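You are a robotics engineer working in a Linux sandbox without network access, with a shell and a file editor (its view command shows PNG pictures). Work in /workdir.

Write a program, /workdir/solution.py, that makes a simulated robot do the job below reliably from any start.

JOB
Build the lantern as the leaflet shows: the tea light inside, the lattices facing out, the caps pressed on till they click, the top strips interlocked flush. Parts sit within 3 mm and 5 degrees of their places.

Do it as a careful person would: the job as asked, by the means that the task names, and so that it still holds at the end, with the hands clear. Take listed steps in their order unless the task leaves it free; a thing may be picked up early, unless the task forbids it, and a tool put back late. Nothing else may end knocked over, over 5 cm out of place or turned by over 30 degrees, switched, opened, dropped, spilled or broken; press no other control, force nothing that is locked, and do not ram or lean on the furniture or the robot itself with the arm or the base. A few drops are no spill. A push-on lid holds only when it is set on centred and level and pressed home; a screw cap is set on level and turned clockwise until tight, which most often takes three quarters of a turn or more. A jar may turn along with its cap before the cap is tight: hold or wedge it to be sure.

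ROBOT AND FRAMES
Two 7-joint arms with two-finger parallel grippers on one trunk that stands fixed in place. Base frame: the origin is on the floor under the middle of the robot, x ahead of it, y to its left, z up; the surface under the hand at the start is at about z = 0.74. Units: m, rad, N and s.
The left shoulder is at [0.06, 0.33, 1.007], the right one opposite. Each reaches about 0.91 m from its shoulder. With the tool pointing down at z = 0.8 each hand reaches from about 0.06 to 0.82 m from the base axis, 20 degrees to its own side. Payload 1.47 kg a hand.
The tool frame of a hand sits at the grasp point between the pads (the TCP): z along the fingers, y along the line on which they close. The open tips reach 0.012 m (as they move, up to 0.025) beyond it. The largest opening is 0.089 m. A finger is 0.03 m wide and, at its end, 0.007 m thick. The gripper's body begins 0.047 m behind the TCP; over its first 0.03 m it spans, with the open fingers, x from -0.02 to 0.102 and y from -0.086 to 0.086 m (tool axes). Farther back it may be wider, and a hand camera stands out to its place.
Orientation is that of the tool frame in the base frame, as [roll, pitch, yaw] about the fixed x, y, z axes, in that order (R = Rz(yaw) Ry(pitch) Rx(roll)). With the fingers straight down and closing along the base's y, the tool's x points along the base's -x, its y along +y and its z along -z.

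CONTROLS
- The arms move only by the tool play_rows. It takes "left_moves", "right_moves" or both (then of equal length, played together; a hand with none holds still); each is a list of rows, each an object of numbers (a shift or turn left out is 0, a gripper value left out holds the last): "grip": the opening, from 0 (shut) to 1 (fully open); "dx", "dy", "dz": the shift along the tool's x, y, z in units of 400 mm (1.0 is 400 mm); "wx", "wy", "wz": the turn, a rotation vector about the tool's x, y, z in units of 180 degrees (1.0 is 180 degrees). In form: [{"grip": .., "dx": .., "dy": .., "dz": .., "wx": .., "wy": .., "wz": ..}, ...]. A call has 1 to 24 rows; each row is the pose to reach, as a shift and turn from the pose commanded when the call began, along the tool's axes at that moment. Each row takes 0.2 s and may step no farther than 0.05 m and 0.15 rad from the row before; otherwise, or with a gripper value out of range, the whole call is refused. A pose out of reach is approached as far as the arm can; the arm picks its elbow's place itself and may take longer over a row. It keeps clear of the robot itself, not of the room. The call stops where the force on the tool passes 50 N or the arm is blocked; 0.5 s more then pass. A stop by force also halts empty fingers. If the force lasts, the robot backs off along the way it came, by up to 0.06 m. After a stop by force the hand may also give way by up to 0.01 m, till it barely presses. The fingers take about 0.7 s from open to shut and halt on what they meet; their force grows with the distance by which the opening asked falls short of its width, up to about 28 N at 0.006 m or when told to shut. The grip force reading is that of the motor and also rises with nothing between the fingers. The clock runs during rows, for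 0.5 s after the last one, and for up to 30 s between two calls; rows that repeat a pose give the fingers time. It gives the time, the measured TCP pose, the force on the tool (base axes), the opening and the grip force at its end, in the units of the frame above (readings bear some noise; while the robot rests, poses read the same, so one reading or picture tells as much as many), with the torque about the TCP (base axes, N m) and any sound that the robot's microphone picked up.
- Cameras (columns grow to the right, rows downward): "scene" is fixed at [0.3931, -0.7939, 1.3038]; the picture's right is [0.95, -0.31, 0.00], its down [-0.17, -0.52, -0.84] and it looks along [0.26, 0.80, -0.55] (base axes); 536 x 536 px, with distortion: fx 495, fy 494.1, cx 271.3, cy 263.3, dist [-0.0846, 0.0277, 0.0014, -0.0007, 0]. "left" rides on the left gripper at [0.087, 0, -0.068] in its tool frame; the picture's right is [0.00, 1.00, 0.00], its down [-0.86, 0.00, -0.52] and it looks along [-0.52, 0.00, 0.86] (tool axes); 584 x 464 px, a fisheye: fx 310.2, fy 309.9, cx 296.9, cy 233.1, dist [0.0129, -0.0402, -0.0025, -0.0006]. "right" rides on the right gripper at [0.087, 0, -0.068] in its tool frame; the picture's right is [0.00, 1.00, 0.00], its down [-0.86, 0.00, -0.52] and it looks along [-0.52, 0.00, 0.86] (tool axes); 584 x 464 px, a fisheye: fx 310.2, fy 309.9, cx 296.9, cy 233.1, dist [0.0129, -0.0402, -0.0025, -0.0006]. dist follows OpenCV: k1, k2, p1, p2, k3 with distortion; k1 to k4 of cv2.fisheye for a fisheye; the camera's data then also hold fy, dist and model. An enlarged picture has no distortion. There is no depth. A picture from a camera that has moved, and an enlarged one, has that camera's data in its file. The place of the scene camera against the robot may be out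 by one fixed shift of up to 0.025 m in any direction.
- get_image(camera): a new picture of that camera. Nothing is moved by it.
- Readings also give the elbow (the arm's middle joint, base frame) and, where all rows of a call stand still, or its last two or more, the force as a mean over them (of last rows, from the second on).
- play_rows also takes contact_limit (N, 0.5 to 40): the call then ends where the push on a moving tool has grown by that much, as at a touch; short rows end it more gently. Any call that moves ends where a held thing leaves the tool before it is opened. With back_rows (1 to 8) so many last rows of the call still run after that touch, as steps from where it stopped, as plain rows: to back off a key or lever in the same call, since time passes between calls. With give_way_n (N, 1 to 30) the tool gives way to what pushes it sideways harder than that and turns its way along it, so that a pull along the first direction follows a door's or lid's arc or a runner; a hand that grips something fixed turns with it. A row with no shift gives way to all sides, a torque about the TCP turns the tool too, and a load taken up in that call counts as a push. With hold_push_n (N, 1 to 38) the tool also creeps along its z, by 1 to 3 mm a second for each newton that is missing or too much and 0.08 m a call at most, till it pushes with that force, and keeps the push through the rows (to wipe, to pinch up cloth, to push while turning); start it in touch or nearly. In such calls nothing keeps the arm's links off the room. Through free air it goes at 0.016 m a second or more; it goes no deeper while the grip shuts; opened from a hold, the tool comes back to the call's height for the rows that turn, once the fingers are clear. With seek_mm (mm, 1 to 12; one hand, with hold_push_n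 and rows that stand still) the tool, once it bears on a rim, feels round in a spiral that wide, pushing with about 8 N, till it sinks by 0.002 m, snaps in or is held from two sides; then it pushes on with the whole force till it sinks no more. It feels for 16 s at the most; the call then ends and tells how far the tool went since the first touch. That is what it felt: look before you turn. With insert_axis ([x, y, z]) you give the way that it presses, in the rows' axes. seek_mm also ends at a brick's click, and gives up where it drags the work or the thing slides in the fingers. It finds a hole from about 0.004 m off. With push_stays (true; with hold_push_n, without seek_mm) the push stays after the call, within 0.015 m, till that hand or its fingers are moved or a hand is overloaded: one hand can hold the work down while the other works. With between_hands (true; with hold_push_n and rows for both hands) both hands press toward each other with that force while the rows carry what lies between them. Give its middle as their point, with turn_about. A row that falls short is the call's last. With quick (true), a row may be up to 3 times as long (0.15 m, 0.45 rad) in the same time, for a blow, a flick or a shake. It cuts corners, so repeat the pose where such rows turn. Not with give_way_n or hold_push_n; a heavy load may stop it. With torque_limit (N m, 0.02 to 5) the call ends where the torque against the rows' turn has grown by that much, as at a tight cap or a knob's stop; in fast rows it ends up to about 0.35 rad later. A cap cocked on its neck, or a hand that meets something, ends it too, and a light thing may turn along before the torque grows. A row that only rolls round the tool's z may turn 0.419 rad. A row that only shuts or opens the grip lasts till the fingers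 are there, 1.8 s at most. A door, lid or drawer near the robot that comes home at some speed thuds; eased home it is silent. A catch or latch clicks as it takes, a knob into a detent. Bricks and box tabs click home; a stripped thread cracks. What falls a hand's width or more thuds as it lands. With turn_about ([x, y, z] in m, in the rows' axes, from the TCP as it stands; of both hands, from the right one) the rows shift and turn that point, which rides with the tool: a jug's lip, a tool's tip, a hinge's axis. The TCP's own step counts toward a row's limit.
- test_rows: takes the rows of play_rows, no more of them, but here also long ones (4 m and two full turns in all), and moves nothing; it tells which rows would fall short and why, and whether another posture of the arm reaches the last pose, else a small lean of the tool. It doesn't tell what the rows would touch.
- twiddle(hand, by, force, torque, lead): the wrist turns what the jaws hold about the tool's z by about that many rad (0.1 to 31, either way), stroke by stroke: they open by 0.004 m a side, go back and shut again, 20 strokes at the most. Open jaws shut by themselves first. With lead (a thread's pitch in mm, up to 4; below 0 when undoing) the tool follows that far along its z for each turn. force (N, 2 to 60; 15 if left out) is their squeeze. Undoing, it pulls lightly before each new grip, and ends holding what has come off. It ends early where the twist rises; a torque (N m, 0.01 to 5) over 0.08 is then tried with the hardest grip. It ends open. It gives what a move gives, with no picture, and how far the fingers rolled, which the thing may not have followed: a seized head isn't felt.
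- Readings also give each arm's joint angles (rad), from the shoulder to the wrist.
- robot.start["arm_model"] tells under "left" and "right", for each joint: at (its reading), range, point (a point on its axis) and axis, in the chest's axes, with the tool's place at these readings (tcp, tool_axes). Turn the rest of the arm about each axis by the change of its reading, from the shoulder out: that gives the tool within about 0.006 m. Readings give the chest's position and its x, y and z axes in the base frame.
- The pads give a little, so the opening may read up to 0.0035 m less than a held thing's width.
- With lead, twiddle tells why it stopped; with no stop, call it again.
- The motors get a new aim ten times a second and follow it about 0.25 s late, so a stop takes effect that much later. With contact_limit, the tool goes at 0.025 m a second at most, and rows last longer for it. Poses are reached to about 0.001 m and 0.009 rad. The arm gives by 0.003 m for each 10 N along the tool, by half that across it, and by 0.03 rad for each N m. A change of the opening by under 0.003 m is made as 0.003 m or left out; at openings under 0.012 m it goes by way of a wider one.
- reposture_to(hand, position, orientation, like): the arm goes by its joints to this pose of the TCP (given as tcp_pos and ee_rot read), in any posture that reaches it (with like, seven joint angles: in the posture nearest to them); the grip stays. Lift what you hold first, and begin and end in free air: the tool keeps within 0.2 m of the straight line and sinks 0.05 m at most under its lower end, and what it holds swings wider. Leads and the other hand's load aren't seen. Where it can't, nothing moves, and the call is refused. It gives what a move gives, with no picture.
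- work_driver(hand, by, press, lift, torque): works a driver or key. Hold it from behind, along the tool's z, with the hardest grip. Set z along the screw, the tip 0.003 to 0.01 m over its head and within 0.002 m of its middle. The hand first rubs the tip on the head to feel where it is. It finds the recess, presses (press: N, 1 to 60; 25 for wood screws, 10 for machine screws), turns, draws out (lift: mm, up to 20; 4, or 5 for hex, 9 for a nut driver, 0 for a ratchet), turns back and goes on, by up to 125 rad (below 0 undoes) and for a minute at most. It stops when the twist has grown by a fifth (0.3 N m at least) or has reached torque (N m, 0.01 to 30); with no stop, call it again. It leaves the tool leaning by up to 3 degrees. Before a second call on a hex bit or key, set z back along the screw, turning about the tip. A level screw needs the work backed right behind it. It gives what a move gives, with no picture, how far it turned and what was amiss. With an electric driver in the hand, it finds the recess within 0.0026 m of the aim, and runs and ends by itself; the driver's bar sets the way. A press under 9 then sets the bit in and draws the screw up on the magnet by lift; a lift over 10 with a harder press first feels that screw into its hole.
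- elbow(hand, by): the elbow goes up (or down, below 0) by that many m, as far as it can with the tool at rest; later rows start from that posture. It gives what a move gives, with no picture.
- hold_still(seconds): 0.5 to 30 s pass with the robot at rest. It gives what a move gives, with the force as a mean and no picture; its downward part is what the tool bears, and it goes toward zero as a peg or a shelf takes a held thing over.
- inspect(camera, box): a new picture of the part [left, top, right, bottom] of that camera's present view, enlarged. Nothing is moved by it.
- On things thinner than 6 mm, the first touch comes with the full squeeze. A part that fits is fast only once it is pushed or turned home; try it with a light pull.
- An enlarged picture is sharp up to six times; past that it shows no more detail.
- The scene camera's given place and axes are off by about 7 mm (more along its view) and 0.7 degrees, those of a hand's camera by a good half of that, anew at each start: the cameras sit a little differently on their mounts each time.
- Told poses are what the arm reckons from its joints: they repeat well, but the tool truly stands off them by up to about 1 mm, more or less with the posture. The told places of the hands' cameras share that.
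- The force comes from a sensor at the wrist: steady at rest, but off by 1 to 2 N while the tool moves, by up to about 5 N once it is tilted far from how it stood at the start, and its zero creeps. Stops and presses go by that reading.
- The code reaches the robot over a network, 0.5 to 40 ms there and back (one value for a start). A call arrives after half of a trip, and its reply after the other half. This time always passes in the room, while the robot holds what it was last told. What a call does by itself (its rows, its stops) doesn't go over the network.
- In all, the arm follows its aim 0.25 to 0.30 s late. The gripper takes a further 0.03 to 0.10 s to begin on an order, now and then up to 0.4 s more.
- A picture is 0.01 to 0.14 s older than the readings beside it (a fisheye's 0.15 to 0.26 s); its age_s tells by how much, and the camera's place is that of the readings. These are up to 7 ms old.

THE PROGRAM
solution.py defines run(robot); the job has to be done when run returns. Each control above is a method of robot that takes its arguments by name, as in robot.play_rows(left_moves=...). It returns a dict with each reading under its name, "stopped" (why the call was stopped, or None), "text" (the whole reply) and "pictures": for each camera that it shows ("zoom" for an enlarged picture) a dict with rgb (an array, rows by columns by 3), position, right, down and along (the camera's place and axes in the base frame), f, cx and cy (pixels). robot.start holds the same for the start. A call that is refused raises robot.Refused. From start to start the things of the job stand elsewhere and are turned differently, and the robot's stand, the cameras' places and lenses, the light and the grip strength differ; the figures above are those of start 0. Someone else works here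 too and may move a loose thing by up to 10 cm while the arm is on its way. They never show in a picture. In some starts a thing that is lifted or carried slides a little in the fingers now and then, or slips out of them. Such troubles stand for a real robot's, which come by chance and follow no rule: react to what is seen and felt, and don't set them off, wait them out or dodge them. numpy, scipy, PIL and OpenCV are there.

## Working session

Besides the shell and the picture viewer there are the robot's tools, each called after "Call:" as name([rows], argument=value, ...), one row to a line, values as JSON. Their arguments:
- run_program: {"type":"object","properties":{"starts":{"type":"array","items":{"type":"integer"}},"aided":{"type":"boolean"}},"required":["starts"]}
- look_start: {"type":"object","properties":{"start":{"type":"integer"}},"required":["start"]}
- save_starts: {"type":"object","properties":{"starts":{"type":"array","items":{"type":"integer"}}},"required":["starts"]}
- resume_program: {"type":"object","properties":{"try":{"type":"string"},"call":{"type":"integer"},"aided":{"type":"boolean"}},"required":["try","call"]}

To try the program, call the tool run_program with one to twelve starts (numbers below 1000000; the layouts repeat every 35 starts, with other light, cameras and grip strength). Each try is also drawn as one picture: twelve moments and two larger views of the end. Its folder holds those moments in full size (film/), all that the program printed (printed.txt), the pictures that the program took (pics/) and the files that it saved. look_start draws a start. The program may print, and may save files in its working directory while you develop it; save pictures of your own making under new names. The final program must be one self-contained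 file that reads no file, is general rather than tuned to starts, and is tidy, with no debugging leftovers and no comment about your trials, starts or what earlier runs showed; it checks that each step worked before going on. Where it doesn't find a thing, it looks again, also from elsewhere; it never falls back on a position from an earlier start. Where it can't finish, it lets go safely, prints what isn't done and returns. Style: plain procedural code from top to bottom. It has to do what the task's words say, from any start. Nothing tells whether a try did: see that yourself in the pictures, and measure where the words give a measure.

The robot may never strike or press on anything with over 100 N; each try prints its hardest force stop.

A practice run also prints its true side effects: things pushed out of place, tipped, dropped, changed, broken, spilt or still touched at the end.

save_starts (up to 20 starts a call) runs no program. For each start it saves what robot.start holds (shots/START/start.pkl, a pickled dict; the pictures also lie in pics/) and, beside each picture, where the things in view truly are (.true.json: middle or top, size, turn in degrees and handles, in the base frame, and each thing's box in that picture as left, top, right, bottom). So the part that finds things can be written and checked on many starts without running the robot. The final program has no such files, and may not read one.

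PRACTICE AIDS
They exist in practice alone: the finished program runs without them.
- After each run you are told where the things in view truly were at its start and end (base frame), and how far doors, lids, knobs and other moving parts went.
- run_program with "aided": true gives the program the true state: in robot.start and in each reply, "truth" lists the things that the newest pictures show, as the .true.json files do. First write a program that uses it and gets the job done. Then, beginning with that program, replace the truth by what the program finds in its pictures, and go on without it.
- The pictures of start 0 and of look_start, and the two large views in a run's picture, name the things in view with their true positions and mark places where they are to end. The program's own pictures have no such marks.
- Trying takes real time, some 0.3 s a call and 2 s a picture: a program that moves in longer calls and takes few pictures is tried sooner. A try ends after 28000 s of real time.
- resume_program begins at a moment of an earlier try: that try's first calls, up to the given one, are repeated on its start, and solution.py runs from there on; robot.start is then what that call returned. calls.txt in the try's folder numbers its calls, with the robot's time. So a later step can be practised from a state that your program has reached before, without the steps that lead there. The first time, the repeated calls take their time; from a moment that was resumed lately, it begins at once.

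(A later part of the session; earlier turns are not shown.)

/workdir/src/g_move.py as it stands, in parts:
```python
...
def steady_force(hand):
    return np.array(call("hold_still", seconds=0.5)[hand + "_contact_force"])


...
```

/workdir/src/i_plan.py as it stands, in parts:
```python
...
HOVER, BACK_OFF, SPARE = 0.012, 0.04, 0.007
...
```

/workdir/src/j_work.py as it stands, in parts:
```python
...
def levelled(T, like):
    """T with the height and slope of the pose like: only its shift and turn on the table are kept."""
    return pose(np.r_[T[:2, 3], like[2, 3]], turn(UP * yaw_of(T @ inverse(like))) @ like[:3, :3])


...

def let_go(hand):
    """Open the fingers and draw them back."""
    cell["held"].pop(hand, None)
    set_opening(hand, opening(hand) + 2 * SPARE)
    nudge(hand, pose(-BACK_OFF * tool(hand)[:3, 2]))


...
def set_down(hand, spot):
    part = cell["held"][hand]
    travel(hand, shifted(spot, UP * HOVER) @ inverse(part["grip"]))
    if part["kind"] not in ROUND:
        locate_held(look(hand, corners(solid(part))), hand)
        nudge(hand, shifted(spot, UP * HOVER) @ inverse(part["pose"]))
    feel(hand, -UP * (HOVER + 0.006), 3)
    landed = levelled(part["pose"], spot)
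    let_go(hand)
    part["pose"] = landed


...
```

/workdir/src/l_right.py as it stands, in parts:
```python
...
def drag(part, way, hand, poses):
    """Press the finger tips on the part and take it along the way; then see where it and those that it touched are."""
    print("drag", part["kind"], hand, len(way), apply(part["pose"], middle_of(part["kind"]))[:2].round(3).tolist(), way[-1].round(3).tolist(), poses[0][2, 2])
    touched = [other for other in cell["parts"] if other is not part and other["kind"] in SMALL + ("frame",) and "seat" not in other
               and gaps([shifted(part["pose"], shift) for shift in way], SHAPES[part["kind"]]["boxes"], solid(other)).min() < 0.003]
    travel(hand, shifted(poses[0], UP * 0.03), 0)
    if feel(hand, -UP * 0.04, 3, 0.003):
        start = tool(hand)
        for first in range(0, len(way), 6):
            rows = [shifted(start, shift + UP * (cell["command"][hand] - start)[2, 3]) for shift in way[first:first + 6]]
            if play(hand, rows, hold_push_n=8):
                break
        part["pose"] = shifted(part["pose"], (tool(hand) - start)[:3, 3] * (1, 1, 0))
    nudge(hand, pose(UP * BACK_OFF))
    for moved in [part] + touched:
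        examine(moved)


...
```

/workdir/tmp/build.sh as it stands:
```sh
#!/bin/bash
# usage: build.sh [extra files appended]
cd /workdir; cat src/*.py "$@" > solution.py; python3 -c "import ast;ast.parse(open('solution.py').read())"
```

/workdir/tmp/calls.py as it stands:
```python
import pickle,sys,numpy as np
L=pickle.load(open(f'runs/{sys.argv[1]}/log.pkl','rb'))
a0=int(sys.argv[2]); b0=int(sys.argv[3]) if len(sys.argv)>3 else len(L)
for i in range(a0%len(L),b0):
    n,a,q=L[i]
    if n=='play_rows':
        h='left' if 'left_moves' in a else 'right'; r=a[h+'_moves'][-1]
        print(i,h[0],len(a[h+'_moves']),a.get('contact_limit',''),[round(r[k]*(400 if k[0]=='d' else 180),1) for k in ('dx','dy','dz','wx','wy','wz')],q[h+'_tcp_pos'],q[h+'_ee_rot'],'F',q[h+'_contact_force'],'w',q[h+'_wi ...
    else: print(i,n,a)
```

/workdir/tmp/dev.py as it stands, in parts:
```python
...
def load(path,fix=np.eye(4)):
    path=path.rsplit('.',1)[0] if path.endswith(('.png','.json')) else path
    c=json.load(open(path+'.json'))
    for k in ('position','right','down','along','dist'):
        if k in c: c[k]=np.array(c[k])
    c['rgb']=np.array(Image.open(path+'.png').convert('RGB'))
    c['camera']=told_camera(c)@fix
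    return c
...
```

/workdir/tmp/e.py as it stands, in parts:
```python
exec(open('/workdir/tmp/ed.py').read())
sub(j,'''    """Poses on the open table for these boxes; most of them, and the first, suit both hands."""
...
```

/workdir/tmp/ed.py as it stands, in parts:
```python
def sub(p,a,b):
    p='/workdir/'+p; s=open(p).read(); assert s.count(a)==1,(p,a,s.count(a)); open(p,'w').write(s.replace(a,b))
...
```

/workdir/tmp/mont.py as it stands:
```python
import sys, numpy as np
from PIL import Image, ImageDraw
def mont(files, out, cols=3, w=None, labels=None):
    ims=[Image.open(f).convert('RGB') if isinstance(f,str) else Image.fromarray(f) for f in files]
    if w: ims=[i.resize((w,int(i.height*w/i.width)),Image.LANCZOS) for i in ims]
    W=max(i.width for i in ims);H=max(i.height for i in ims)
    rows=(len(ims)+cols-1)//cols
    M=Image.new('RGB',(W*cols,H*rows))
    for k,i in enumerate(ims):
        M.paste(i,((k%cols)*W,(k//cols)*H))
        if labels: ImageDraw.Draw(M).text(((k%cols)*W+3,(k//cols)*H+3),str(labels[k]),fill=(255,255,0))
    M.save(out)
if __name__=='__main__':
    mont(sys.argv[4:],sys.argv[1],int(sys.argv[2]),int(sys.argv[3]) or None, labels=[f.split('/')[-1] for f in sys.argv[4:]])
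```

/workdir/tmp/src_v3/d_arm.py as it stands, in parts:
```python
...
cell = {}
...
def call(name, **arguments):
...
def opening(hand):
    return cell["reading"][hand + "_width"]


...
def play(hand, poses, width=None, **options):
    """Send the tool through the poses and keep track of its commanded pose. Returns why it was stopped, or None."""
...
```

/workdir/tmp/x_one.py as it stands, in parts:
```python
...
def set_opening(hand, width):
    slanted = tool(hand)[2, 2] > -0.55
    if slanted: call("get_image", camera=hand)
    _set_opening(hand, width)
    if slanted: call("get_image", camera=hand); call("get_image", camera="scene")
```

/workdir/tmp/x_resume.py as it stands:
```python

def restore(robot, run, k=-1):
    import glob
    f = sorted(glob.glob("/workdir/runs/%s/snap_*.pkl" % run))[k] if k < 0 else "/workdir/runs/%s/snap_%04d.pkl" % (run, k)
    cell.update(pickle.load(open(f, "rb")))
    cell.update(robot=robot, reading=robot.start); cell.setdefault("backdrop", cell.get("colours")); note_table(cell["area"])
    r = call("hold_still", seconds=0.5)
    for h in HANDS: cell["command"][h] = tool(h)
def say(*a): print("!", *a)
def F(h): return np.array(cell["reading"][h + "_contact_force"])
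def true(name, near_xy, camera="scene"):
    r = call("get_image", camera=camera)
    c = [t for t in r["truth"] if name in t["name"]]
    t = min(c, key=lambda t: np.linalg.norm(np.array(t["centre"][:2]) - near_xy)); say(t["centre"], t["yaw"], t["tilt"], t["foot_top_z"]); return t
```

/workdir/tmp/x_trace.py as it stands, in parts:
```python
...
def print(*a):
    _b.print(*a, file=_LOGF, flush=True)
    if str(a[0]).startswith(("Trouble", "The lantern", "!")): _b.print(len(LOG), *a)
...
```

```bash
cd /workdir && ls runs/030_start48 runs/030_start48/pics runs/030_start48/film | head -70; python3 - <<'E'
import pickle
L=pickle.load(open('runs/030_start48/log.pkl','rb'))
print(type(L),len(L))
for k in (19,20):
    print(L[k])
E
```

```text
runs/030_start48:
calls.txt
film
film.png
fits.pkl
log.pkl
ov_001.jpg
ov_002.jpg
ov_003.jpg
ov_004.jpg
ov_005.jpg
ov_006.jpg
ov_007.jpg
ov_008.jpg
ov_009.jpg
ov_010.jpg
ov_011.jpg
ov_012.jpg
ov_013.jpg
ov_014.jpg
ov_015.jpg
ov_016.jpg
ov_017.jpg
ov_018.jpg
ov_019.jpg
ov_020.jpg
pics
printed.txt
snap_0001.pkl
snap_0013.pkl
snap_0030.pkl
snap_0043.pkl
snap_0074.pkl
solution.py
trace.txt

runs/030_start48/film:
00_0s.png
01_32s.png
02_61s.png
03_85s.png
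04_134s.png
05_175s.png
06_224s.png
07_284s.png
08_366s.png
09_436s.png
10_559s.png
11_661s.png

runs/030_start48/pics:
238_zoom.json
238_zoom.png
241_zoom.json
241_zoom.png
248_zoom.json
248_zoom.png
264_zoom.json
264_zoom.png
266_zoom.json
266_zoom.png
269_zoom.json
269_zoom.png
271_left.json
271_left.png
279_zoom.json
279_zoom.png
281_zoom.json
281_zoom.png
283_zoom.json
<class 'list'> 93
('play_rows', {'left_moves': [{'dx': 0.020001081875493376, 'dy': -0.0009199430489870153, 'dz': -4.146741965915801e-05, 'wx': 0.0, 'wy': 0.0, 'wz': 0.0}, {'dx': 0.040004603373940406, 'dy': -0.003866701633133962, 'dz': -8.616773634423369e-05, 'wx': 0.0, 'wy': 0.0, 'wz': 0.0}, {'dx': 0.06000906879370993, 'dy': -0.007597661069703443, 'dz': -0.00013211890223574496, 'wx': 0.0, 'wy': 0.0, 'wz': 0.0}, {'dx': 0.08001125009245103, 'dy': -0.009430994491133882, 'dz': -0.00017504323643280362, 'wx': 0.0, 'wy': 0.0, 'wz': 0.0}, {'dx': 0.10001162603993419, 'dy': -0.00976445926668873, 'dz': -0.0002155751867150002, 'wx': 0.0, 'wy': 0.0, 'wz': 0.0}, {'dx': 0.12001093431571325, 'dy': -0.009766846009464092, 'dz': -0.0002555777085849753, 'wx': 0.0, 'wy': 0.0, 'wz': 0.0}], 'hold_push_n': 8}, {'stopped': None, 'text': "time_s: 470.8\nleft_tcp_pos: [0.7083, 0.6014, 0.769]\nleft_ee_rot: [3.136, 0.002, 1.571]\nleft_contact_force: [-1.9, -2.9, 9.5]\nleft_moment: [-0.15, 0.03, 0.0]\nleft_width: 0.0\nleft_finger_force: 21.8\nleft_joint angles: [-0.351, 1.094, -0.093, 0.932, 0.096, 1.115, 1.136]\nleft_elbow: [0.3248, 0.432, 1.0949]\nright_tcp_pos: [0.3294, -0.6002, 1.12]\nright_ee_rot: [-3.14, 0.0, -0.7]\nright_contact_force: [0.3, 0.0, 0.3]\nright_moment: [0.03, 0.04, 0.01]\nright_width: 0.0888\nright_finger_force: 0.0\nright_joint angles: [-0.037, -0.389, -0.583, 1.911, -0.208, 1.56, 0.117]\nright_elbow: [-0.0118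, -0.3561, 1.2948]\nleft joints allow a turn about the tool's z of: [4.538, -2.094]\nchest position: [-0.0002, -0.0003, 1.0069]\nchest axes: [[1.0, 0.0, 0.0003], [0.0, 1.0, 0.0002], [-0.0003, -0.0002, 1.0]]", 'time_s': 470.8, 'left_tcp_pos': [0.7083, 0.6014, 0.769], 'left_ee_rot': [3.136, 0.002, 1.571], 'left_contact_force': [-1.9, -2.9, 9.5], 'left_moment': [-0.15, 0.03, 0.0], 'left_width': 0.0, 'left_finger_force': 21.8, 'left_joint angles': [-0.351, 1.094, -0.093, 0.932, 0.096, 1.115, 1.136], 'left_elbow': [0.3248, 0.432, 1.0949], 'right_tcp_pos': [0.3294, -0.6002, 1.12], 'right_ee_rot': [-3.14, 0.0, -0.7], 'right_contact_force': [0.3, 0.0, 0.3], 'right_moment': [0.03, 0.04, 0.01], 'right_width': 0.0888, 'right_finger_force': 0.0, 'right_joint angles': [-0.037, -0.389, -0.583, 1.911, -0.208, 1.56, 0.117], 'right_elbow': [-0.0118, -0.3561, 1.2948], "left joints allow a turn about the tool's z of": [4.538, -2.094], 'chest position': [-0.0002, -0.0003, 1.0069], 'chest axes': [[1.0, 0.0, 0.0003], [0.0, 1.0, 0.0002], [-0.0003, -0.0002, 1.0]]})
('play_rows', {'left_moves': [{'dx': 0.01996772146707043, 'dy': 2.342908134389532e-05, 'dz': -3.989823238875756e-05, 'wx': 0.0, 'wy': 0.0, 'wz': 0.0}, {'dx': 0.039468038103439296, 'dy': 4.696323303604588e-05, 'dz': -7.886148534308468e-05, 'wx': 0.0, 'wy': 0.0, 'wz': 0.0}, {'dx': 0.07105664845248522, 'dy': -0.005959122029643993, 'dz': -0.0001516044917457271, 'wx': 0.0, 'wy': 0.0, 'wz': 0.0}], 'hold_push_n': 8}, {'stopped': 'stopped in row 3 (left hand): the force on the tool passed its limit at 50 N (the readings are from after the stop); the commanded pose is now the measured one', 'text': "time_s: 471.9\nleft_tcp_pos: [0.7077, 0.6163, 0.7687]\nleft_ee_rot: [3.141, 0.002, 1.573]\nleft_contact_force: [-0.1, -0.5, 2.3]\nleft_moment: [0.03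, -0.08, 0.01]\nleft_width: 0.0\nleft_finger_force: 21.2\nleft_joint angles: [-0.374, 1.136, -0.094, 0.852, 0.096, 1.157, 1.121]\nleft_elbow: [0.3261, 0.4398, 1.083]\nright_tcp_pos: [0.3298, -0.5998, 1.1201]\nright_ee_rot: [-3.14, 0.0, -0.7]\nright_contact_force: [0.2, -0.1, 0.3]\nright_moment: [0.04, 0.02, 0.01]\nright_width: 0.0888\nright_finger_force: 0.1\nright_joint angles: [-0.037, -0.389, -0.583, 1.911, -0.208, 1.56, 0.117]\nright_elbow: [-0.0118, -0.3561, 1.2948]\nleft joints allow a turn about the tool's z of: [4.363, -2.094]\nchest position: [0.0, -0.0001, 1.0069]\nchest axes: [[1.0, 0.0, 0.0], [0.0, 1.0, 0.0], [0.0, 0.0, 1.0]]\nstops so far: 1, the hardest at 50 N\nstopped in row 3 (left hand): the force on the tool passed its limit at 50 N (the readings are from after the stop); the commanded pose is now the measured one", 'time_s': 471.9, 'left_tcp_pos': [0.7077, 0.6163, 0.7687], 'left_ee_rot': [3.141, 0.002, 1.573], 'left_contact_force': [-0.1, -0.5, 2.3], 'left_moment': [0.03, -0.08, 0.01], 'left_width': 0.0, 'left_finger_force': 21.2, 'left_joint angles': [-0.374, 1.136, -0.094, 0.852, 0.096, 1.157, 1.121], 'left_elbow': [0.3261, 0.4398, 1.083], 'right_tcp_pos': [0.3298, -0.5998, 1.1201], 'right_ee_rot': [-3.14, 0.0, -0.7], 'right_contact_force': [0.2, -0.1, 0.3], 'right_moment': [0.04, 0.02, 0.01], 'right_width': 0.0888, 'right_finger_force': 0.1, 'right_joint angles': [-0.037, -0.389, -0.583, 1.911, -0.208, 1.56, 0.117], 'right_elbow': [-0.0118, -0.3561, 1.2948], "left joints allow a turn about the tool's z of": [4.363, -2.094], 'chest position': [0.0, -0.0001, 1.0069], 'chest axes': [[1.0, 0.0, 0.0], [0.0, 1.0, 0.0], [0.0, 0.0, 1.0]], 'stops so far': '1, the hardest at 50 N', 'stopped in row 3 (left hand)': 'the force on the tool passed its limit at 50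 N (the readings are from after the stop); the commanded pose is now the measured one'})
```

```bash
cd /workdir && python3 tmp/mont.py tmp/m.png 4 420 runs/030_start48/ov_003.jpg runs/030_start48/ov_004.jpg runs/030_start48/ov_005.jpg runs/030_start48/ov_006.jpg runs/030_start48/ov_007.jpg runs/030_start48/ov_008.jpg runs/030_start48/ov_011.jpg runs/030_start48/ov_012.jpg; ls runs/030_start48/pics
```

```text
238_zoom.json
238_zoom.png
241_zoom.json
241_zoom.png
248_zoom.json
248_zoom.png
264_zoom.json
264_zoom.png
266_zoom.json
266_zoom.png
269_zoom.json
269_zoom.png
271_left.json
271_left.png
279_zoom.json
279_zoom.png
281_zoom.json
281_zoom.png
283_zoom.json
283_zoom.png
285_left.json
285_left.png
289_zoom.json
289_zoom.png
292_left.json
292_left.png
294_left.json
294_left.png
295_scene.json
295_scene.png
300_zoom.json
300_zoom.png
310_right.json
310_right.png
312_zoom.json
312_zoom.png
314_zoom.json
314_zoom.png
318_left.json
318_left.png
321_zoom.json
321_zoom.png
328_zoom.json
328_zoom.png
331_zoom.json
331_zoom.png
338_zoom.json
338_zoom.png
```

View /workdir/tmp/m.png

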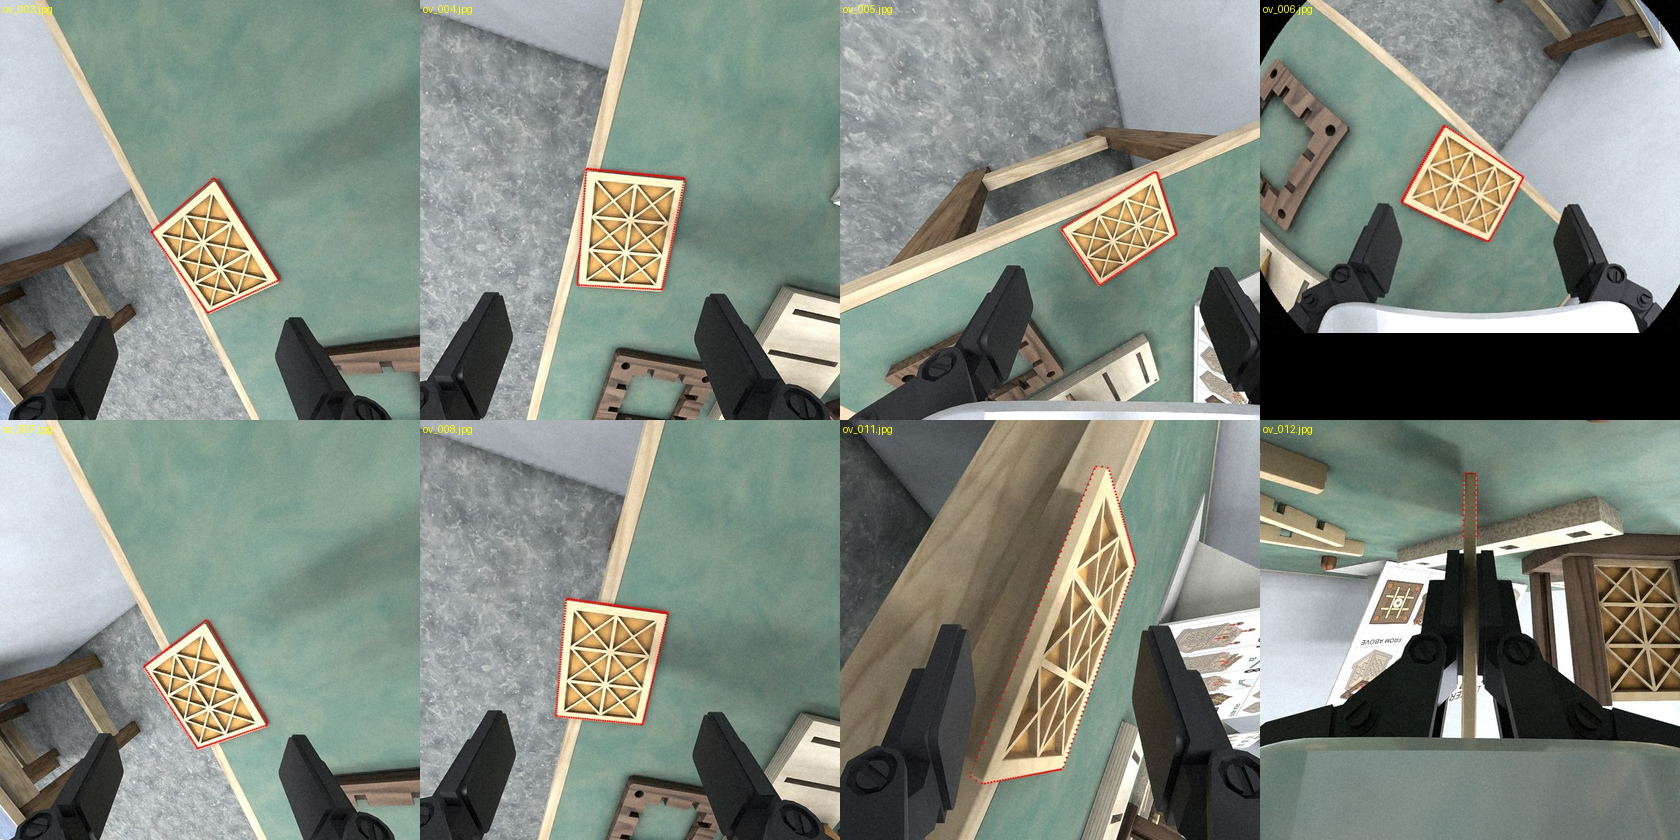

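```bash
cd /workdir && cat tmp/rec.sh tmp/t35.py; grep -n "" runs/029_start37/trace.txt | awk 'f||/dropped panel/{f=1;print}' | grep -v "#" | cut -c1-170 | head -70
```

```text
#!/bin/bash
# recovery-related lines of a run
grep -E "^(!|Trouble|found|aside|drag |tip up|  spots|  fits|  lattice|  touched|  pin)" runs/$1/trace.txt | awk '/^!/{f=1} f' | cut -c1-${3:-150} | head -${2:-40}
exec(open('tmp/t32.py').read().split("if __name__")[0])
import resource, cProfile, pstats
snapcell('029_start50',-1)
PART=[p for p in cell['parts'] if p.get('lost')][0]; PART['lost']=False
print(len(any_grasps('cap')), len(any_grasps('panel')), len(any_grasps('light')), len(any_grasps('lower strip')), len(any_grasps('post')))
up=unit(np.array([-0.88,-0.48,0])); 
for yaw in (0.3,2.0):
    a=np.cross(up,UP); R=np.array([a,np.cross(up,a),up]); R=turn(UP*yaw)@R
    PART['pose']=resting('cap',R,np.array([0.3667,-0.1154])); PART.pop('seat',0); t=time.time(); simulate(); print(time.time()-t, resource.getrusage(0).ru_maxrss/1e3,'MB')
148:! dropped panel 5 18 [0.6  0.34 1.06]
149:Trouble: the panel is not in the fingers
150:== call 290 step t=700 wall=816
151:  spots [[0.663, 0.491, 0.802], [0.616, 0.544, 0.898], [0.427, -0.672, 0.907]] [42.91 10.87  6.15]
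152:  filling 0.48 2
153:  filling 0.18 5
154:  filling 0.05 4
155:  filling -0.24 40
156:  filling 0.52 2
157:  fits [0.97 0.97 0.97 0.97 0.97 0.97 0.6  0.6 ] [0.59 0.6  0.59 0.39 0.6 ]
162:  lattice 81 390 0 0 0.64914083
163:found panel 0.97 [0.6628, 0.49, 0.7998] [-0.98  0.02  0.18] True
164:aside panel left 0.45 [0.66 0.55] [ 0.42 -0.09] [0. 0. 1.]
166:  width 0.0059 [-0.1, -0.3, -0.2] 27.3 [-0.14 -0.1  -0.48  1.65 -3.84 -3.97]
168:  unwind left [-1.32 -0.35  0.43  1.92  0.14  1.54 -0.22] 1.0
169:  filling -0.7 41
170:  fits [ 0.24  0.24  0.24  0.24  0.24 -0.41 -0.44 -0.45] [0.24 0.24 0.24 0.24 0.24]
175:== call 362 step t=885 wall=1046
176:  unwind right [-1.31 -0.34  0.41  1.92  0.14  1.55 -0.22] 1.0
177:  spots [[0.439, -0.681, 0.898], [0.71, -0.641, 0.935], [0.915, 0.225, 0.94]] [8.31 4.97 4.3 ]
178:  filling -0.02 9
179:  filling -0.04 4
180:  filling -0.25 46
181:  filling -0.25 42
182:  unwind left [-1.24 -0.34  0.36  1.92  0.12  1.54 -0.2 ] 1.0
183:  filling -0.15 10
184:  fits [0.58 0.48 0.45 0.43 0.42 0.42 0.4  0.4 ] [0.35 0.58 0.43 0.05 0.23]
189:  filling -0.05 6
190:  fits [ 0.36  0.35  0.34  0.3   0.27 -0.62 -0.62 -0.62] [0.35 0.27 0.34 0.3  0.36]
195:  filling -0.21 46
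196:  fits [0.95 0.79 0.75 0.73 0.73 0.71 0.71 0.69] [0.05 0.05 0.05 0.05 0.05]
201:  lattice 0 0 0 0 0.64914083
202:found panel 0.95 [0.9234, 0.2217, 0.8698] [0.32 0.86 0.4 ] True
203:panel left -0.0 3
205:  width 0.0059 [0.9, -0.4, -0.4] 26.7 [ 0.47 -0.22 -0.45  1.6   5.   -3.9 ]
209:  align [-1.82 -0.85 -0.73 -2.28 -2.8  -5.87]
213:  align [-0.95 -0.12 -1.49 -1.94  8.32 -4.29]
214:  down 3 0.9 [0.4, -0.3, 0.2]
218:  seat 1.0 [-0.1   0.07 -0.13 -0.08 -0.02  0.12]
219:== call 444 step t=1100 wall=1349
220:panel left -0.0 0
222:  width 0.0059 [1.4, -0.5, -0.5] 27.0 [ 0.61 -0.15  0.24  1.6   5.   -3.05]
226:  align [-0.84 -1.42  0.44  2.42 -0.57  3.74]
230:  align [-0.96 -0.36 -0.39  2.29  2.61 -2.84]
234:  align [ 0.14 -0.43  0.06  2.41  3.28 -5.23]
235:  down 3 1.5 [0.9, -0.3, 0.0]
239:  seat 1.0 [ 0.07 -0.02  0.25  0.02  0.01  0.26]
240:== call 464 step t=1135 wall=1399
241:panel left -0.0 2
243:  width 0.0059 [0.4, -0.5, -0.3] 27.1 [-0.15 -1.12 -0.23 -1.59  5.   -1.05]
244:  unwind left [-1.92 -0.53  0.82  1.9   0.38  1.62 -0.45] 1.0
248:  align [  0.05  -1.02   1.52  -0.49  11.07 -14.22]
252:  align [ 0.73  1.79  0.12 -0.69 -0.68 10.47]
256:  align [-0.08  0.8  -0.94  8.35 -3.38 -1.21]
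260:  align [ 0.94  0.25  0.26  7.69 -5.12 -0.66]
261:  down 3 0.9 [1.1, 0.0, 0.1]
265:  seat 1.0 [-0.01  0.02  0.18 -0.03 -0.03  0.05]
266:== call 488 step t=1176 wall=1457
267:Trouble: the fingers get no hold of the panel
268:== call 488 step t=1176 wall=1462
269:Trouble: the fingers get no hold of the panel
270:== call 488 step t=1176 wall=1467
271:Trouble: the fingers get no hold of the panel
272:== call 488 step t=1176 wall=1476
273:Trouble: the fingers get no hold of the panel
274:== call 488 step t=1176 wall=1492
275:Trouble: the fingers get no hold of the panel
276:The lantern is not finished: gave up on fit next
277:Not fitted: panel, frame, cap, lower strip, upper strip
278:Caps not pressed home: 4
```

```bash
cd /workdir && python3 tmp/calls.py 029_start37 325 362 | cut -c1-230; sed -n 164,175p runs/029_start37/trace.txt
```

```text
325 get_image {'camera': 'left'}
326 l 17  [-61.2, -5.4, -4.2, 4.6, 17.3, -88.2] [0.6225, 0.506, 0.9425] [2.948, -0.049, 2.103] F [0.1, -0.2, -0.2] w 0.0887  
327 get_image {'camera': 'left'}
328 l 24  [-22.7, -5.8, -3.3, -10.2, -10.3, 148.7] [0.6281, 0.4832, 0.9429] [-3.107, -0.145, -0.529] F [0.1, -0.1, -0.2] w 0.0887  
329 l 13  [8.3, 8.4, 0.5, -2.2, 5.3, 74.6] [0.6314, 0.4711, 0.9437] [-2.967, -0.094, -1.843] F [0.1, -0.3, -0.2] w 0.0887  
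330 inspect {'camera': 'left', 'box': [90, 13, 466, 389]}
331 l 12  [-6.6, -59.6, 11.1, -6.1, -10.3, -59.8] [0.6914, 0.4619, 0.9419] [3.14, 0.004, -0.784] F [0.2, -0.3, -0.4] w 0.0887  
332 get_image {'camera': 'left'}
333 l 15  [14.7, 61.1, 47.3, 21.1, -46.4, 43.5] [0.6587, 0.4081, 0.8941] [-3.12, 0.864, -1.585] F [-0.1, -0.2, -0.4] w 0.02  
334 inspect {'camera': 'left', 'box': [163, 24, 421, 282]}
335 l 2  [1.2, 0.7, 9.5, 0.3, -1.4, 0.4] [0.6582, 0.4146, 0.8872] [-3.115, 0.894, -1.59] F [-0.1, -0.5, -0.6] w 0.02  
336 l 6 5 [0.1, 0.0, 30.0, 0.0, 0.0, 0.0] [0.6596, 0.4381, 0.8684] [-3.117, 0.892, -1.59] F [-0.2, -0.3, -0.5] w 0.02  
337 l 1  [0.0, 0.0, 0.0, 0.0, 0.0, 0.0] [0.6597, 0.4382, 0.8687] [-3.117, 0.893, -1.59] F [-0.1, -0.3, -0.2] w 0.0059  
338 l 5 10 [-17.1, -0.3, -13.8, 0.0, 0.0, 0.0] [0.6593, 0.4379, 0.8915] [-3.116, 0.892, -1.588] F [0.0, -0.1, -0.8] w 0.0059  
339 l 24  [174.9, 218.2, -473.8, -1.2, 81.0, -2.4] [0.4184, -0.031, 1.0483] [-3.138, -0.523, -1.576] F [0.1, -0.4, -0.8] w 0.0059  
340 l 6  [-85.7, 0.0, 148.5, 0.0, 0.0, 0.0] [0.419, -0.0311, 0.8768] [-3.138, -0.523, -1.576] F [0.0, -0.2, -0.7] w 0.0059  
341 inspect {'camera': 'left', 'box': [115, 7, 468, 360]}
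342 l 2  [2.6, -1.6, -2.1, -0.1, 0.1, -0.3] [0.4212, -0.0323, 0.8803] [-3.14, -0.524, -1.567] F [-0.1, -0.5, -0.8] w 0.0059  
343 l 4 3 [-9.0, -0.0, 15.6, 0.0, 0.0, 0.0] [0.4211, -0.0323, 0.8659] [-3.14, -0.522, -1.567] F [0.1, -0.3, -0.6] w 0.0059  ["stopped in row 4 (left hand): the force on the tool changed by as much as was asked; the commanded pose 
344 l 1  [0.0, 0.0, 0.0, 0.0, 0.0, 0.0] [0.4211, -0.0322, 0.8659] [-3.14, -0.522, -1.567] F [0.2, -0.3, -0.5] w 0.02  
345 l 5  [0.1, 0.2, -40.0, 0.0, 0.0, 0.0] [0.4213, -0.0121, 0.9008] [-3.14, -0.522, -1.567] F [-0.1, -0.5, -0.6] w 0.02  ['heard: thud']
346 l 24  [-384.0, 82.5, -457.6, 28.6, -16.7, -116.4] [0.3371, 0.5495, 1.1055] [3.105, 0.021, 0.513] F [0.2, -0.5, -0.4] w 0.02  ['heard: thud']
347 l 5  [18.0, -47.6, -18.0, 2.1, 1.4, -10.8] [0.3297, 0.6007, 1.121] [-3.14, -0.004, 0.702] F [0.3, -0.4, -0.4] w 0.02  
348 reposture_to {'hand': 'left', 'position': [0.33, 0.6, 1.12], 'orientation': [3.141592653589793, 0.0, 0.7000000000000002], 'like': [0.0, -0.4, 0.65, 1.9, 0.25, 1.55, 0.0]}
349 r 16  [-273.5, -489.5, 173.4, -7.9, 9.4, -69.9] [0.4353, -0.0485, 0.9464] [2.952, -0.049, 0.529] F [0.4, 0.1, 0.1] w 0.0887  
350 get_image {'camera': 'right'}
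351 r 17  [-61.5, -4.8, -4.2, 4.5, 17.2, -88.2] [0.3798, -0.0754, 0.9462] [2.95, -0.056, 2.096] F [0.2, 0.2, 0.2] w 0.0887  
352 get_image {'camera': 'right'}
353 r 24  [-401.8, -253.2, -241.2, -0.6, -15.1, 153.0] [0.3319, -0.5798, 1.1138] [-3.133, -0.002, -0.584] F [0.1, 0.2, 0.1] w 0.0887  
354 r 2  [10.0, 18.5, -7.1, -0.5, -0.1, 6.4] [0.3298, -0.5998, 1.1205] [-3.142, -0.007, -0.696] F [0.2, 0.1, 0.0] w 0.0887  
355 l 24  [-330.5, 486.2, 140.8, 2.1, -12.6, 151.6] [0.3901, 0.0144, 0.979] [2.992, 0.063, -1.96] F [0.3, -0.3, -0.3] w 0.0887  
356 l 7  [131.6, -72.5, 16.1, -2.4, -0.2, 38.0] [0.4052, -0.1312, 0.9436] [2.941, -0.052, -2.613] F [0.0, -0.3, -0.5] w 0.0887  
357 get_image {'camera': 'left'}
358 l 24  [-235.3, 554.9, -44.7, 6.1, 11.1, -151.7] [0.3447, 0.4543, 1.0851] [-3.112, 0.026, 0.035] F [0.3, 0.1, -0.4] w 0.0887  
359 l 7  [-10.7, -147.7, -30.3, -2.2, 1.0, -38.0] [0.3298, 0.5999, 1.1196] [-3.138, 0.002, 0.703] F [0.1, -0.2, -0.3] w 0.0887  
360 r 15  [-217.2, -463.5, 172.9, -11.5, 0.8, 19.9] [0.4621, -0.1052, 0.9473] [2.948, -0.051, -1.043] F [0.4, 0.0, 0.2] w 0.0887  
361 get_image {'camera': 'right'}
aside panel left 0.45 [0.66 0.55] [ 0.42 -0.09] [0. 0. 1.]
    #44 panel m=0.95 [-2.13  0.02 -1.28  0.34  1.26 -0.28]
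  width 0.0059 [-0.1, -0.3, -0.2] 27.3 [-0.14 -0.1  -0.48  1.65 -3.84 -3.97]
    #45 panel m=1.00 [-1.18  0.7   1.55  0.01 -0.06  0.04]
  unwind left [-1.32 -0.35  0.43  1.92  0.14  1.54 -0.22] 1.0
  filling -0.7 41
  fits [ 0.24  0.24  0.24  0.24  0.24 -0.41 -0.44 -0.45] [0.24 0.24 0.24 0.24 0.24]
    #46 panel m=0.19 [ 0.  0. -0.  0. -0.  0.]
    #47 panel m=0.19 [ 0.  0. -0.  0. -0.  0.]
    #48 panel m=0.19 [ 0.  0. -0.  0. -0.  0.]
    #49 panel m=0.19 [ 0.  0. -0.  0. -0.  0.]
== call 362 step t=885 wall=1046
```

```bash
cd /workdir && bash tmp/build.sh && timeout 500 python3 tmp/t35.py 2>&1 | tail -20; grep -n "steady_force" src/*.py
```

```text
51840 14144 47088 12732 8356
DRAG right 9 [ 0.3  -0.09] lean -1.0
   t 43.0
ASIDE cap right [0.34 0.01 0.74] [0. 0. 1.] cost 0.44 pick z -0.5 put z -1.0
DIRECT left -0.0 fallen
44.10897135734558 229.076 MB
DRAG right 9 [ 0.3  -0.11] lean -1.0
ASIDE cap right [ 0.34 -0.01  0.74] [0. 0. 1.] cost 0.69 pick z -0.98 put z -0.57
DIRECT left -0.0 fallen
2.0831058025360107 229.076 MB
src/g_move.py:156:def steady_force(hand):
```

```bash
cd /workdir && cat tmp/ed.py tmp/e1.py tmp/x_one.py; python3 - <<'E'
exec(open('tmp/ed.py').read())
sub(g,'''def steady_force(hand):
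    return np.array(call("hold_still", seconds=0.5)[hand + "_contact_force"])


''','')
sub(j,'''    landed = levelled(part["pose"], spot)
    let_go(hand)
    part["pose"] = landed''','''    landed = levelled(part["pose"], spot)
    let_go(hand, (0.003, SPARE))
    part["pose"] = landed''')
sub(j,'''def let_go(hand):
    """Open the fingers and draw them back."""
    cell["held"].pop(hand, None)
    set_opening(hand, opening(hand) + 2 * SPARE)
''','''def let_go(hand, spares=(SPARE,)):
    """Open the fingers, by each of these gaps in turn, and draw them back."""
    cell["held"].pop(hand, None)
    for width in opening(hand) + 2 * np.array(spares):
        set_opening(hand, width)
''')
sub('src/l_right.py','if play(hand, rows, hold_push_n=8):','if play(hand, rows, hold_push_n=8, contact_limit=15):')
E
bash tmp/build.sh tmp/x_main.py tmp/x_resume.py tmp/x_one.py tmp/e1.py tmp/x_trace.py tmp/x_log.py
```

```text
def sub(p,a,b):
    p='/workdir/'+p; s=open(p).read(); assert s.count(a)==1,(p,a,s.count(a)); open(p,'w').write(s.replace(a,b))
def cut(p,a,b,new):
    p='/workdir/'+p; s=open(p).read(); i=s.index(a); j=s.index(b,i) if b else len(s); open(p,'w').write(s[:i]+new+s[j:])
d,f,g,h,i,j='src/d_arm.py','src/f_find.py','src/g_move.py','src/h_look.py','src/i_plan.py','src/j_work.py'
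def run(robot): recover_one(robot, "029_start48", 204)

def recover_one(robot, run, k, kind="panel", steps=8):
    restore(robot, run, k)
    P = [p for p in cell["parts"] if p.get("lost") is False and "seat" not in p and p["kind"] == kind][0]
    free = free_places(kind)
    def onward(part, others=None):
        return plan(part, [the_base()["pose"] @ seat for _, seat in free], approach_height(kind), others)
    def step():
        chosen = onward(P)
        if chosen: return fit_part(P, chosen["hand"], chosen["grasp"], *free[chosen["target"]])
        chosen = plan_righting(P, onward)
        if chosen: return set_aside(P, chosen)
        drag_to_edge(P) if kind == "panel" else drag_clear(P)
    try:
        for _ in range(steps):
            if "seat" not in P: attempt(step)
    except Trouble as t: say(t)
    say("seated" if "seat" in P else "not seated")
_check_hold = check_hold
_set_opening = set_opening
def set_opening(hand, width):
    slanted = tool(hand)[2, 2] > -0.55
    if slanted: call("get_image", camera=hand)
    _set_opening(hand, width)
    if slanted: call("get_image", camera=hand); call("get_image", camera="scene")
```

Call:
resume_program(try="029_start48", call=204)

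```text
start 48: the program ran to its end; ended at 863 s after 170 calls; force stops 1, the hardest at 50 N; side effects: none; picture: runs/031_start48/film.png
truly, at the start (base frame, m): 
truly, at the end (base frame, m): 
170 ! seated
```

```bash
cd /workdir && python3 tmp/calls.py 031_start48 0 | cut -c1-200 | sed -n '12,36p'; grep -v "#" runs/031_start48/trace.txt | grep -vE "filling|fits|align|lattice" | cut -c1-160
```

```text
11 l 1  [0.0, 0.0, 0.0, 0.0, 0.0, 0.0] [0.5366, 0.4881, 0.7667] [3.138, -0.007, 1.571] F [0.0, 0.1, -0.1] w 0.0345  
12 l 1  [0.0, 0.0, 0.0, 0.0, 0.0, 0.0] [0.5366, 0.4881, 0.7667] [3.138, -0.007, 1.571] F [0.2, 0.0, 0.0] w 0.0423  
13 l 5  [-0.1, 0.1, -40.0, 0.0, 0.0, 0.0] [0.5363, 0.4873, 0.8069] [3.138, -0.007, 1.571] F [-0.1, 0.1, -0.1] w 0.0423  
14 l 11  [-117.9, 194.5, -1.5, 0.3, -0.3, -0.1] [0.7301, 0.3697, 0.8085] [3.142, -0.002, 1.571] F [-0.4, 0.4, 0.0] w 0.0  
15 l 14 3 [-0.0, 0.0, 40.0, 0.0, 0.0, 0.0] [0.7309, 0.3699, 0.7782] [3.142, -0.002, 1.571] F [0.3, 0.2, 0.4] w 0.0  ["stopped in row 13 (left hand): the force on the tool changed by as much as was ask
16 l 6 15 [40.2, 4.3, 0.0, 0.0, 0.1, -0.0] [0.7366, 0.4114, 0.777] [3.133, -0.002, 1.572] F [0.1, 1.6, 7.7] w 0.0  
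17 l 6 15 [48.0, 0.0, 0.1, 0.0, 0.0, 0.0] [0.7335, 0.4438, 0.7696] [-3.138, 0.001, 1.571] F [0.5, 0.6, 1.2] w 0.006  ['stops so far: 1, the hardest at 50 N', 'stopped in row 5 (left hand): the force o
18 l 5  [-0.0, -0.1, -40.0, 0.0, 0.0, 0.0] [0.7338, 0.4435, 0.8086] [-3.136, 0.001, 1.571] F [-0.3, 0.1, -0.1] w 0.006  ['stops so far: 1, the hardest at 50 N']
19 l 22  [-61.4, -29.0, -82.6, 7.1, 27.0, 118.1] [0.7051, 0.3824, 0.8918] [-2.752, -0.096, -0.543] F [0.0, 0.4, -0.4] w 0.0888  ['stops so far: 1, the hardest at 50 N']
20 inspect {'camera': 'left', 'box': [119, 0, 496, 376]}
21 l 12  [-26.3, -88.7, 24.0, -25.8, -5.0, -46.5] [0.729, 0.4745, 0.9004] [2.967, -0.101, 0.27] F [-0.2, 0.0, -0.5] w 0.0888  ['stops so far: 1, the hardest at 50 N']
22 inspect {'camera': 'left', 'box': [136, 22, 493, 380]}
23 l 13  [-61.4, -26.2, -2.5, -5.0, 16.8, -58.0] [0.6635, 0.4837, 0.892] [2.756, -0.1, 1.332] F [-0.3, 0.3, -0.7] w 0.0888  ['stops so far: 1, the hardest at 50 N']
24 inspect {'camera': 'left', 'box': [72, 38, 444, 410]}
25 l 24  [-32.5, 5.4, -4.9, -17.4, -7.4, 145.4] [0.6586, 0.4509, 0.8953] [-2.906, -0.302, -1.326] F [0.0, 0.3, 0.1] w 0.0888  ['stops so far: 1, the hardest at 50 N']
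26 l 6  [6.3, 2.8, 0.6, -1.1, 2.8, 30.5] [0.6575, 0.4439, 0.8963] [-2.789, -0.199, -1.867] F [0.2, 0.5, 0.0] w 0.0888  ['stops so far: 1, the hardest at 50 N']
27 inspect {'camera': 'left', 'box': [120, 28, 471, 379]}
28 l 7  [-35.9, -18.8, 103.2, -18.3, -14.1, -14.8] [0.7128, 0.4451, 0.8004] [-3.14, 0.004, -1.571] F [0.0, 0.2, 0.3] w 0.0  ['stops so far: 1, the hardest at 50 N']
29 l 14 3 [0.1, 0.0, 40.0, 0.0, 0.0, 0.0] [0.7135, 0.4449, 0.7689] [-3.14, 0.004, -1.573] F [-0.5, 0.8, 0.2] w 0.0  ['stops so far: 1, the hardest at 50 N', "stopped in row 14 (left hand): the force o
30 l 6 15 [-39.8, -0.3, 0.1, 0.1, -0.1, 0.1] [0.7162, 0.4857, 0.7687] [-3.131, 0.001, -1.569] F [-0.1, -0.1, 8.0] w 0.0  ['stops so far: 1, the hardest at 50 N']
31 l 6 15 [-48.0, 0.2, 0.2, 0.0, 0.0, 0.0] [0.7154, 0.5325, 0.7687] [-3.133, 0.001, -1.571] F [0.5, -0.5, 6.6] w 0.0  ['stops so far: 1, the hardest at 50 N']
32 l 6 15 [-47.9, 28.9, 0.1, 0.0, 0.0, 0.0] [0.6889, 0.5793, 0.7689] [-3.13, 0.0, -1.572] F [1.9, -2.4, 7.3] w 0.0  ['stops so far: 1, the hardest at 50 N']
33 l 6 15 [-48.8, 4.7, 0.2, 0.0, 0.0, 0.0] [0.6827, 0.6279, 0.7687] [-3.133, 0.0, -1.573] F [-1.1, -3.2, 8.8] w 0.0  ['stops so far: 1, the hardest at 50 N']
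34 l 5  [-0.2, -0.1, -40.0, 0.0, 0.0, 0.0] [0.6804, 0.6299, 0.8023] [-3.14, 0.004, -1.573] F [-0.1, 0.1, -0.3] w 0.0  ['stops so far: 1, the hardest at 50 N']
35 l 10  [50.9, -12.0, -75.2, 10.7, -4.3, -45.0] [0.6917, 0.5788, 0.877] [-2.941, 0.003, -0.79] F [-0.1, 0.0, -0.3] w 0.0888  ['stops so far: 1, the hardest at 50 N']
== call 1 step t=424 wall=1
aside frame left -0.0 [0.61 0.52] [0.48 0.49] [0. 0. 1.]
  width 0.0281 [-0.6, -0.2, 0.5] 27.5 [ 0.32  1.14  0.08 -1.59 -2.   -0.01]
== call 14 step t=450 wall=26
drag panel left 33 [0.706, 0.37] [-0.026, 0.26, 0.0] -1.0
found panel 1.0 [0.7135, 0.4452, 0.7431] [-0. -1.  0.] False
== call 28 step t=489 wall=66
drag panel left 24 [0.713, 0.445] [-0.033, 0.185, 0.0] -1.0
== call 43 step t=526 wall=103
  spots [[0.664, 0.601, 0.808], [0.535, -0.236, 0.753], [0.778, 0.022, 0.806]] [91.12  6.25  4.7 ]
found panel 1.0 [0.6861, 0.6215, 0.7431] [-0. -1.  0.] False
  spots [[0.535, -0.234, 0.754], [0.429, -0.691, 0.915], [0.499, -0.709, 0.922]] [26.08  8.98  8.46]
  unwind right [-1.45 -0.37  0.52  1.91  0.18  1.55 -0.26] 1.0
found lower strip 0.98 [0.5348, -0.2389, 0.7481] [-0.  0.  1.] False
aside panel left 1.2 [0.74 0.59] [ 0.48 -0.09] [0. 0. 1.]
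  width 0.0136 [-0.8, 0.6, 3.8] 27.9 [  0.71   3.27  -0.24 -24.49   1.56   1.44]
found panel 0.98 [0.4817, -0.0868, 0.8021] [0. 0. 1.] False
== call 150 step t=819 wall=361
panel left -0.0 0
  width 0.006 [0.3, 0.4, -0.1] 27.2 [ 0.41  0.45 -0.86  1.59  7.   -0.52]
  down 3 1.1 [0.3, 0.5, 0.2]
  seat 1.0 [-0.01  0.08  0.04 -0.09 -0.01 -0.05]
! seated
WALL {'hold_still': 1, 'play_rows': 263, 'inspect': 23, 'get_image': 14, 'reposture_to': 1}
```

```bash
cd /workdir && sed -n 14,50p runs/031_start48/trace.txt | cut -c1-160; python3 - <<'E'
import pickle
L=pickle.load(open('runs/031_start48/log.pkl','rb'))
for k in (15,16,17,29,30,31,32,33): print(k, L[k][1]['time_s'], L[k][1]['stopped'])
E
python3 tmp/mont.py tmp/m.png 4 420 runs/031_start48/ov_00[3-9].jpg runs/031_start48/ov_010.jpg
```

```text
  lattice 412 780 0 0 0.71806085
found panel 1.0 [0.7135, 0.4452, 0.7431] [-0. -1.  0.] False
== call 28 step t=489 wall=66
drag panel left 24 [0.713, 0.445] [-0.033, 0.185, 0.0] -1.0
  filling 0.46 3
  fits [0.57 0.56 0.55 0.53 0.49 0.49 0.49 0.49] [0.49 0.48 0.49 0.47 0.47]
    #7 panel m=0.57 [ 0.  0.  0. -0. -0.  0.]
    #8 panel m=0.57 [ 0.  0.  0. -0. -0.  0.]
    #9 panel m=0.57 [ 0.  0.  0. -0. -0.  0.]
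    #10 panel m=0.57 [ 0.  0.  0. -0. -0.  0.]
== call 43 step t=526 wall=103
  spots [[0.664, 0.601, 0.808], [0.535, -0.236, 0.753], [0.778, 0.022, 0.806]] [91.12  6.25  4.7 ]
  filling 0.38 4
  filling -0.44 6
  filling -0.23 37
  filling -0.24 43
  filling 0.31 7
  fits [1.05 1.05 1.05 1.05 1.05 1.05 1.05 1.05] [1.05 1.05 1.05 0.51 1.05]
    #11 panel m=1.00 [0. 0. 0. 0. 0. 0.]
    #12 panel m=1.00 [0. 0. 0. 0. 0. 0.]
    #13 panel m=1.00 [0. 0. 0. 0. 0. 0.]
    #14 panel m=1.00 [0. 0. 0. 0. 0. 0.]
  lattice 210 975 0 0 0.71806085
found panel 1.0 [0.6861, 0.6215, 0.7431] [-0. -1.  0.] False
  spots [[0.535, -0.234, 0.754], [0.429, -0.691, 0.915], [0.499, -0.709, 0.922]] [26.08  8.98  8.46]
  filling 0.41 5
  filling 0.45 18
  filling 0.46 17
  filling -0.13 43
  filling 0.14 7
  fits [ 0.18  0.18  0.13  0.05  0.05 -0.57 -0.61 -0.62] [0.18 0.18 0.05 0.13 0.05]
    #15 lower_strip m=0.13 [ 0.  0.  0.  0.  0. -0.]
    #16 lower_strip m=0.13 [ 0.  0.  0.  0.  0. -0.]
    #17 lower_strip m=0.13 [ 0.  0.  0.  0.  0. -0.]
    #18 lower_strip m=0.13 [ 0.  0.  0.  0.  0. -0.]
  unwind right [-1.45 -0.37  0.52  1.91  0.18  1.55 -0.26] 1.0
  filling 0.13 3Traceback (most recent call last):
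  File "<stdin>", line 3, in <module>
KeyError: 'time_s'
```

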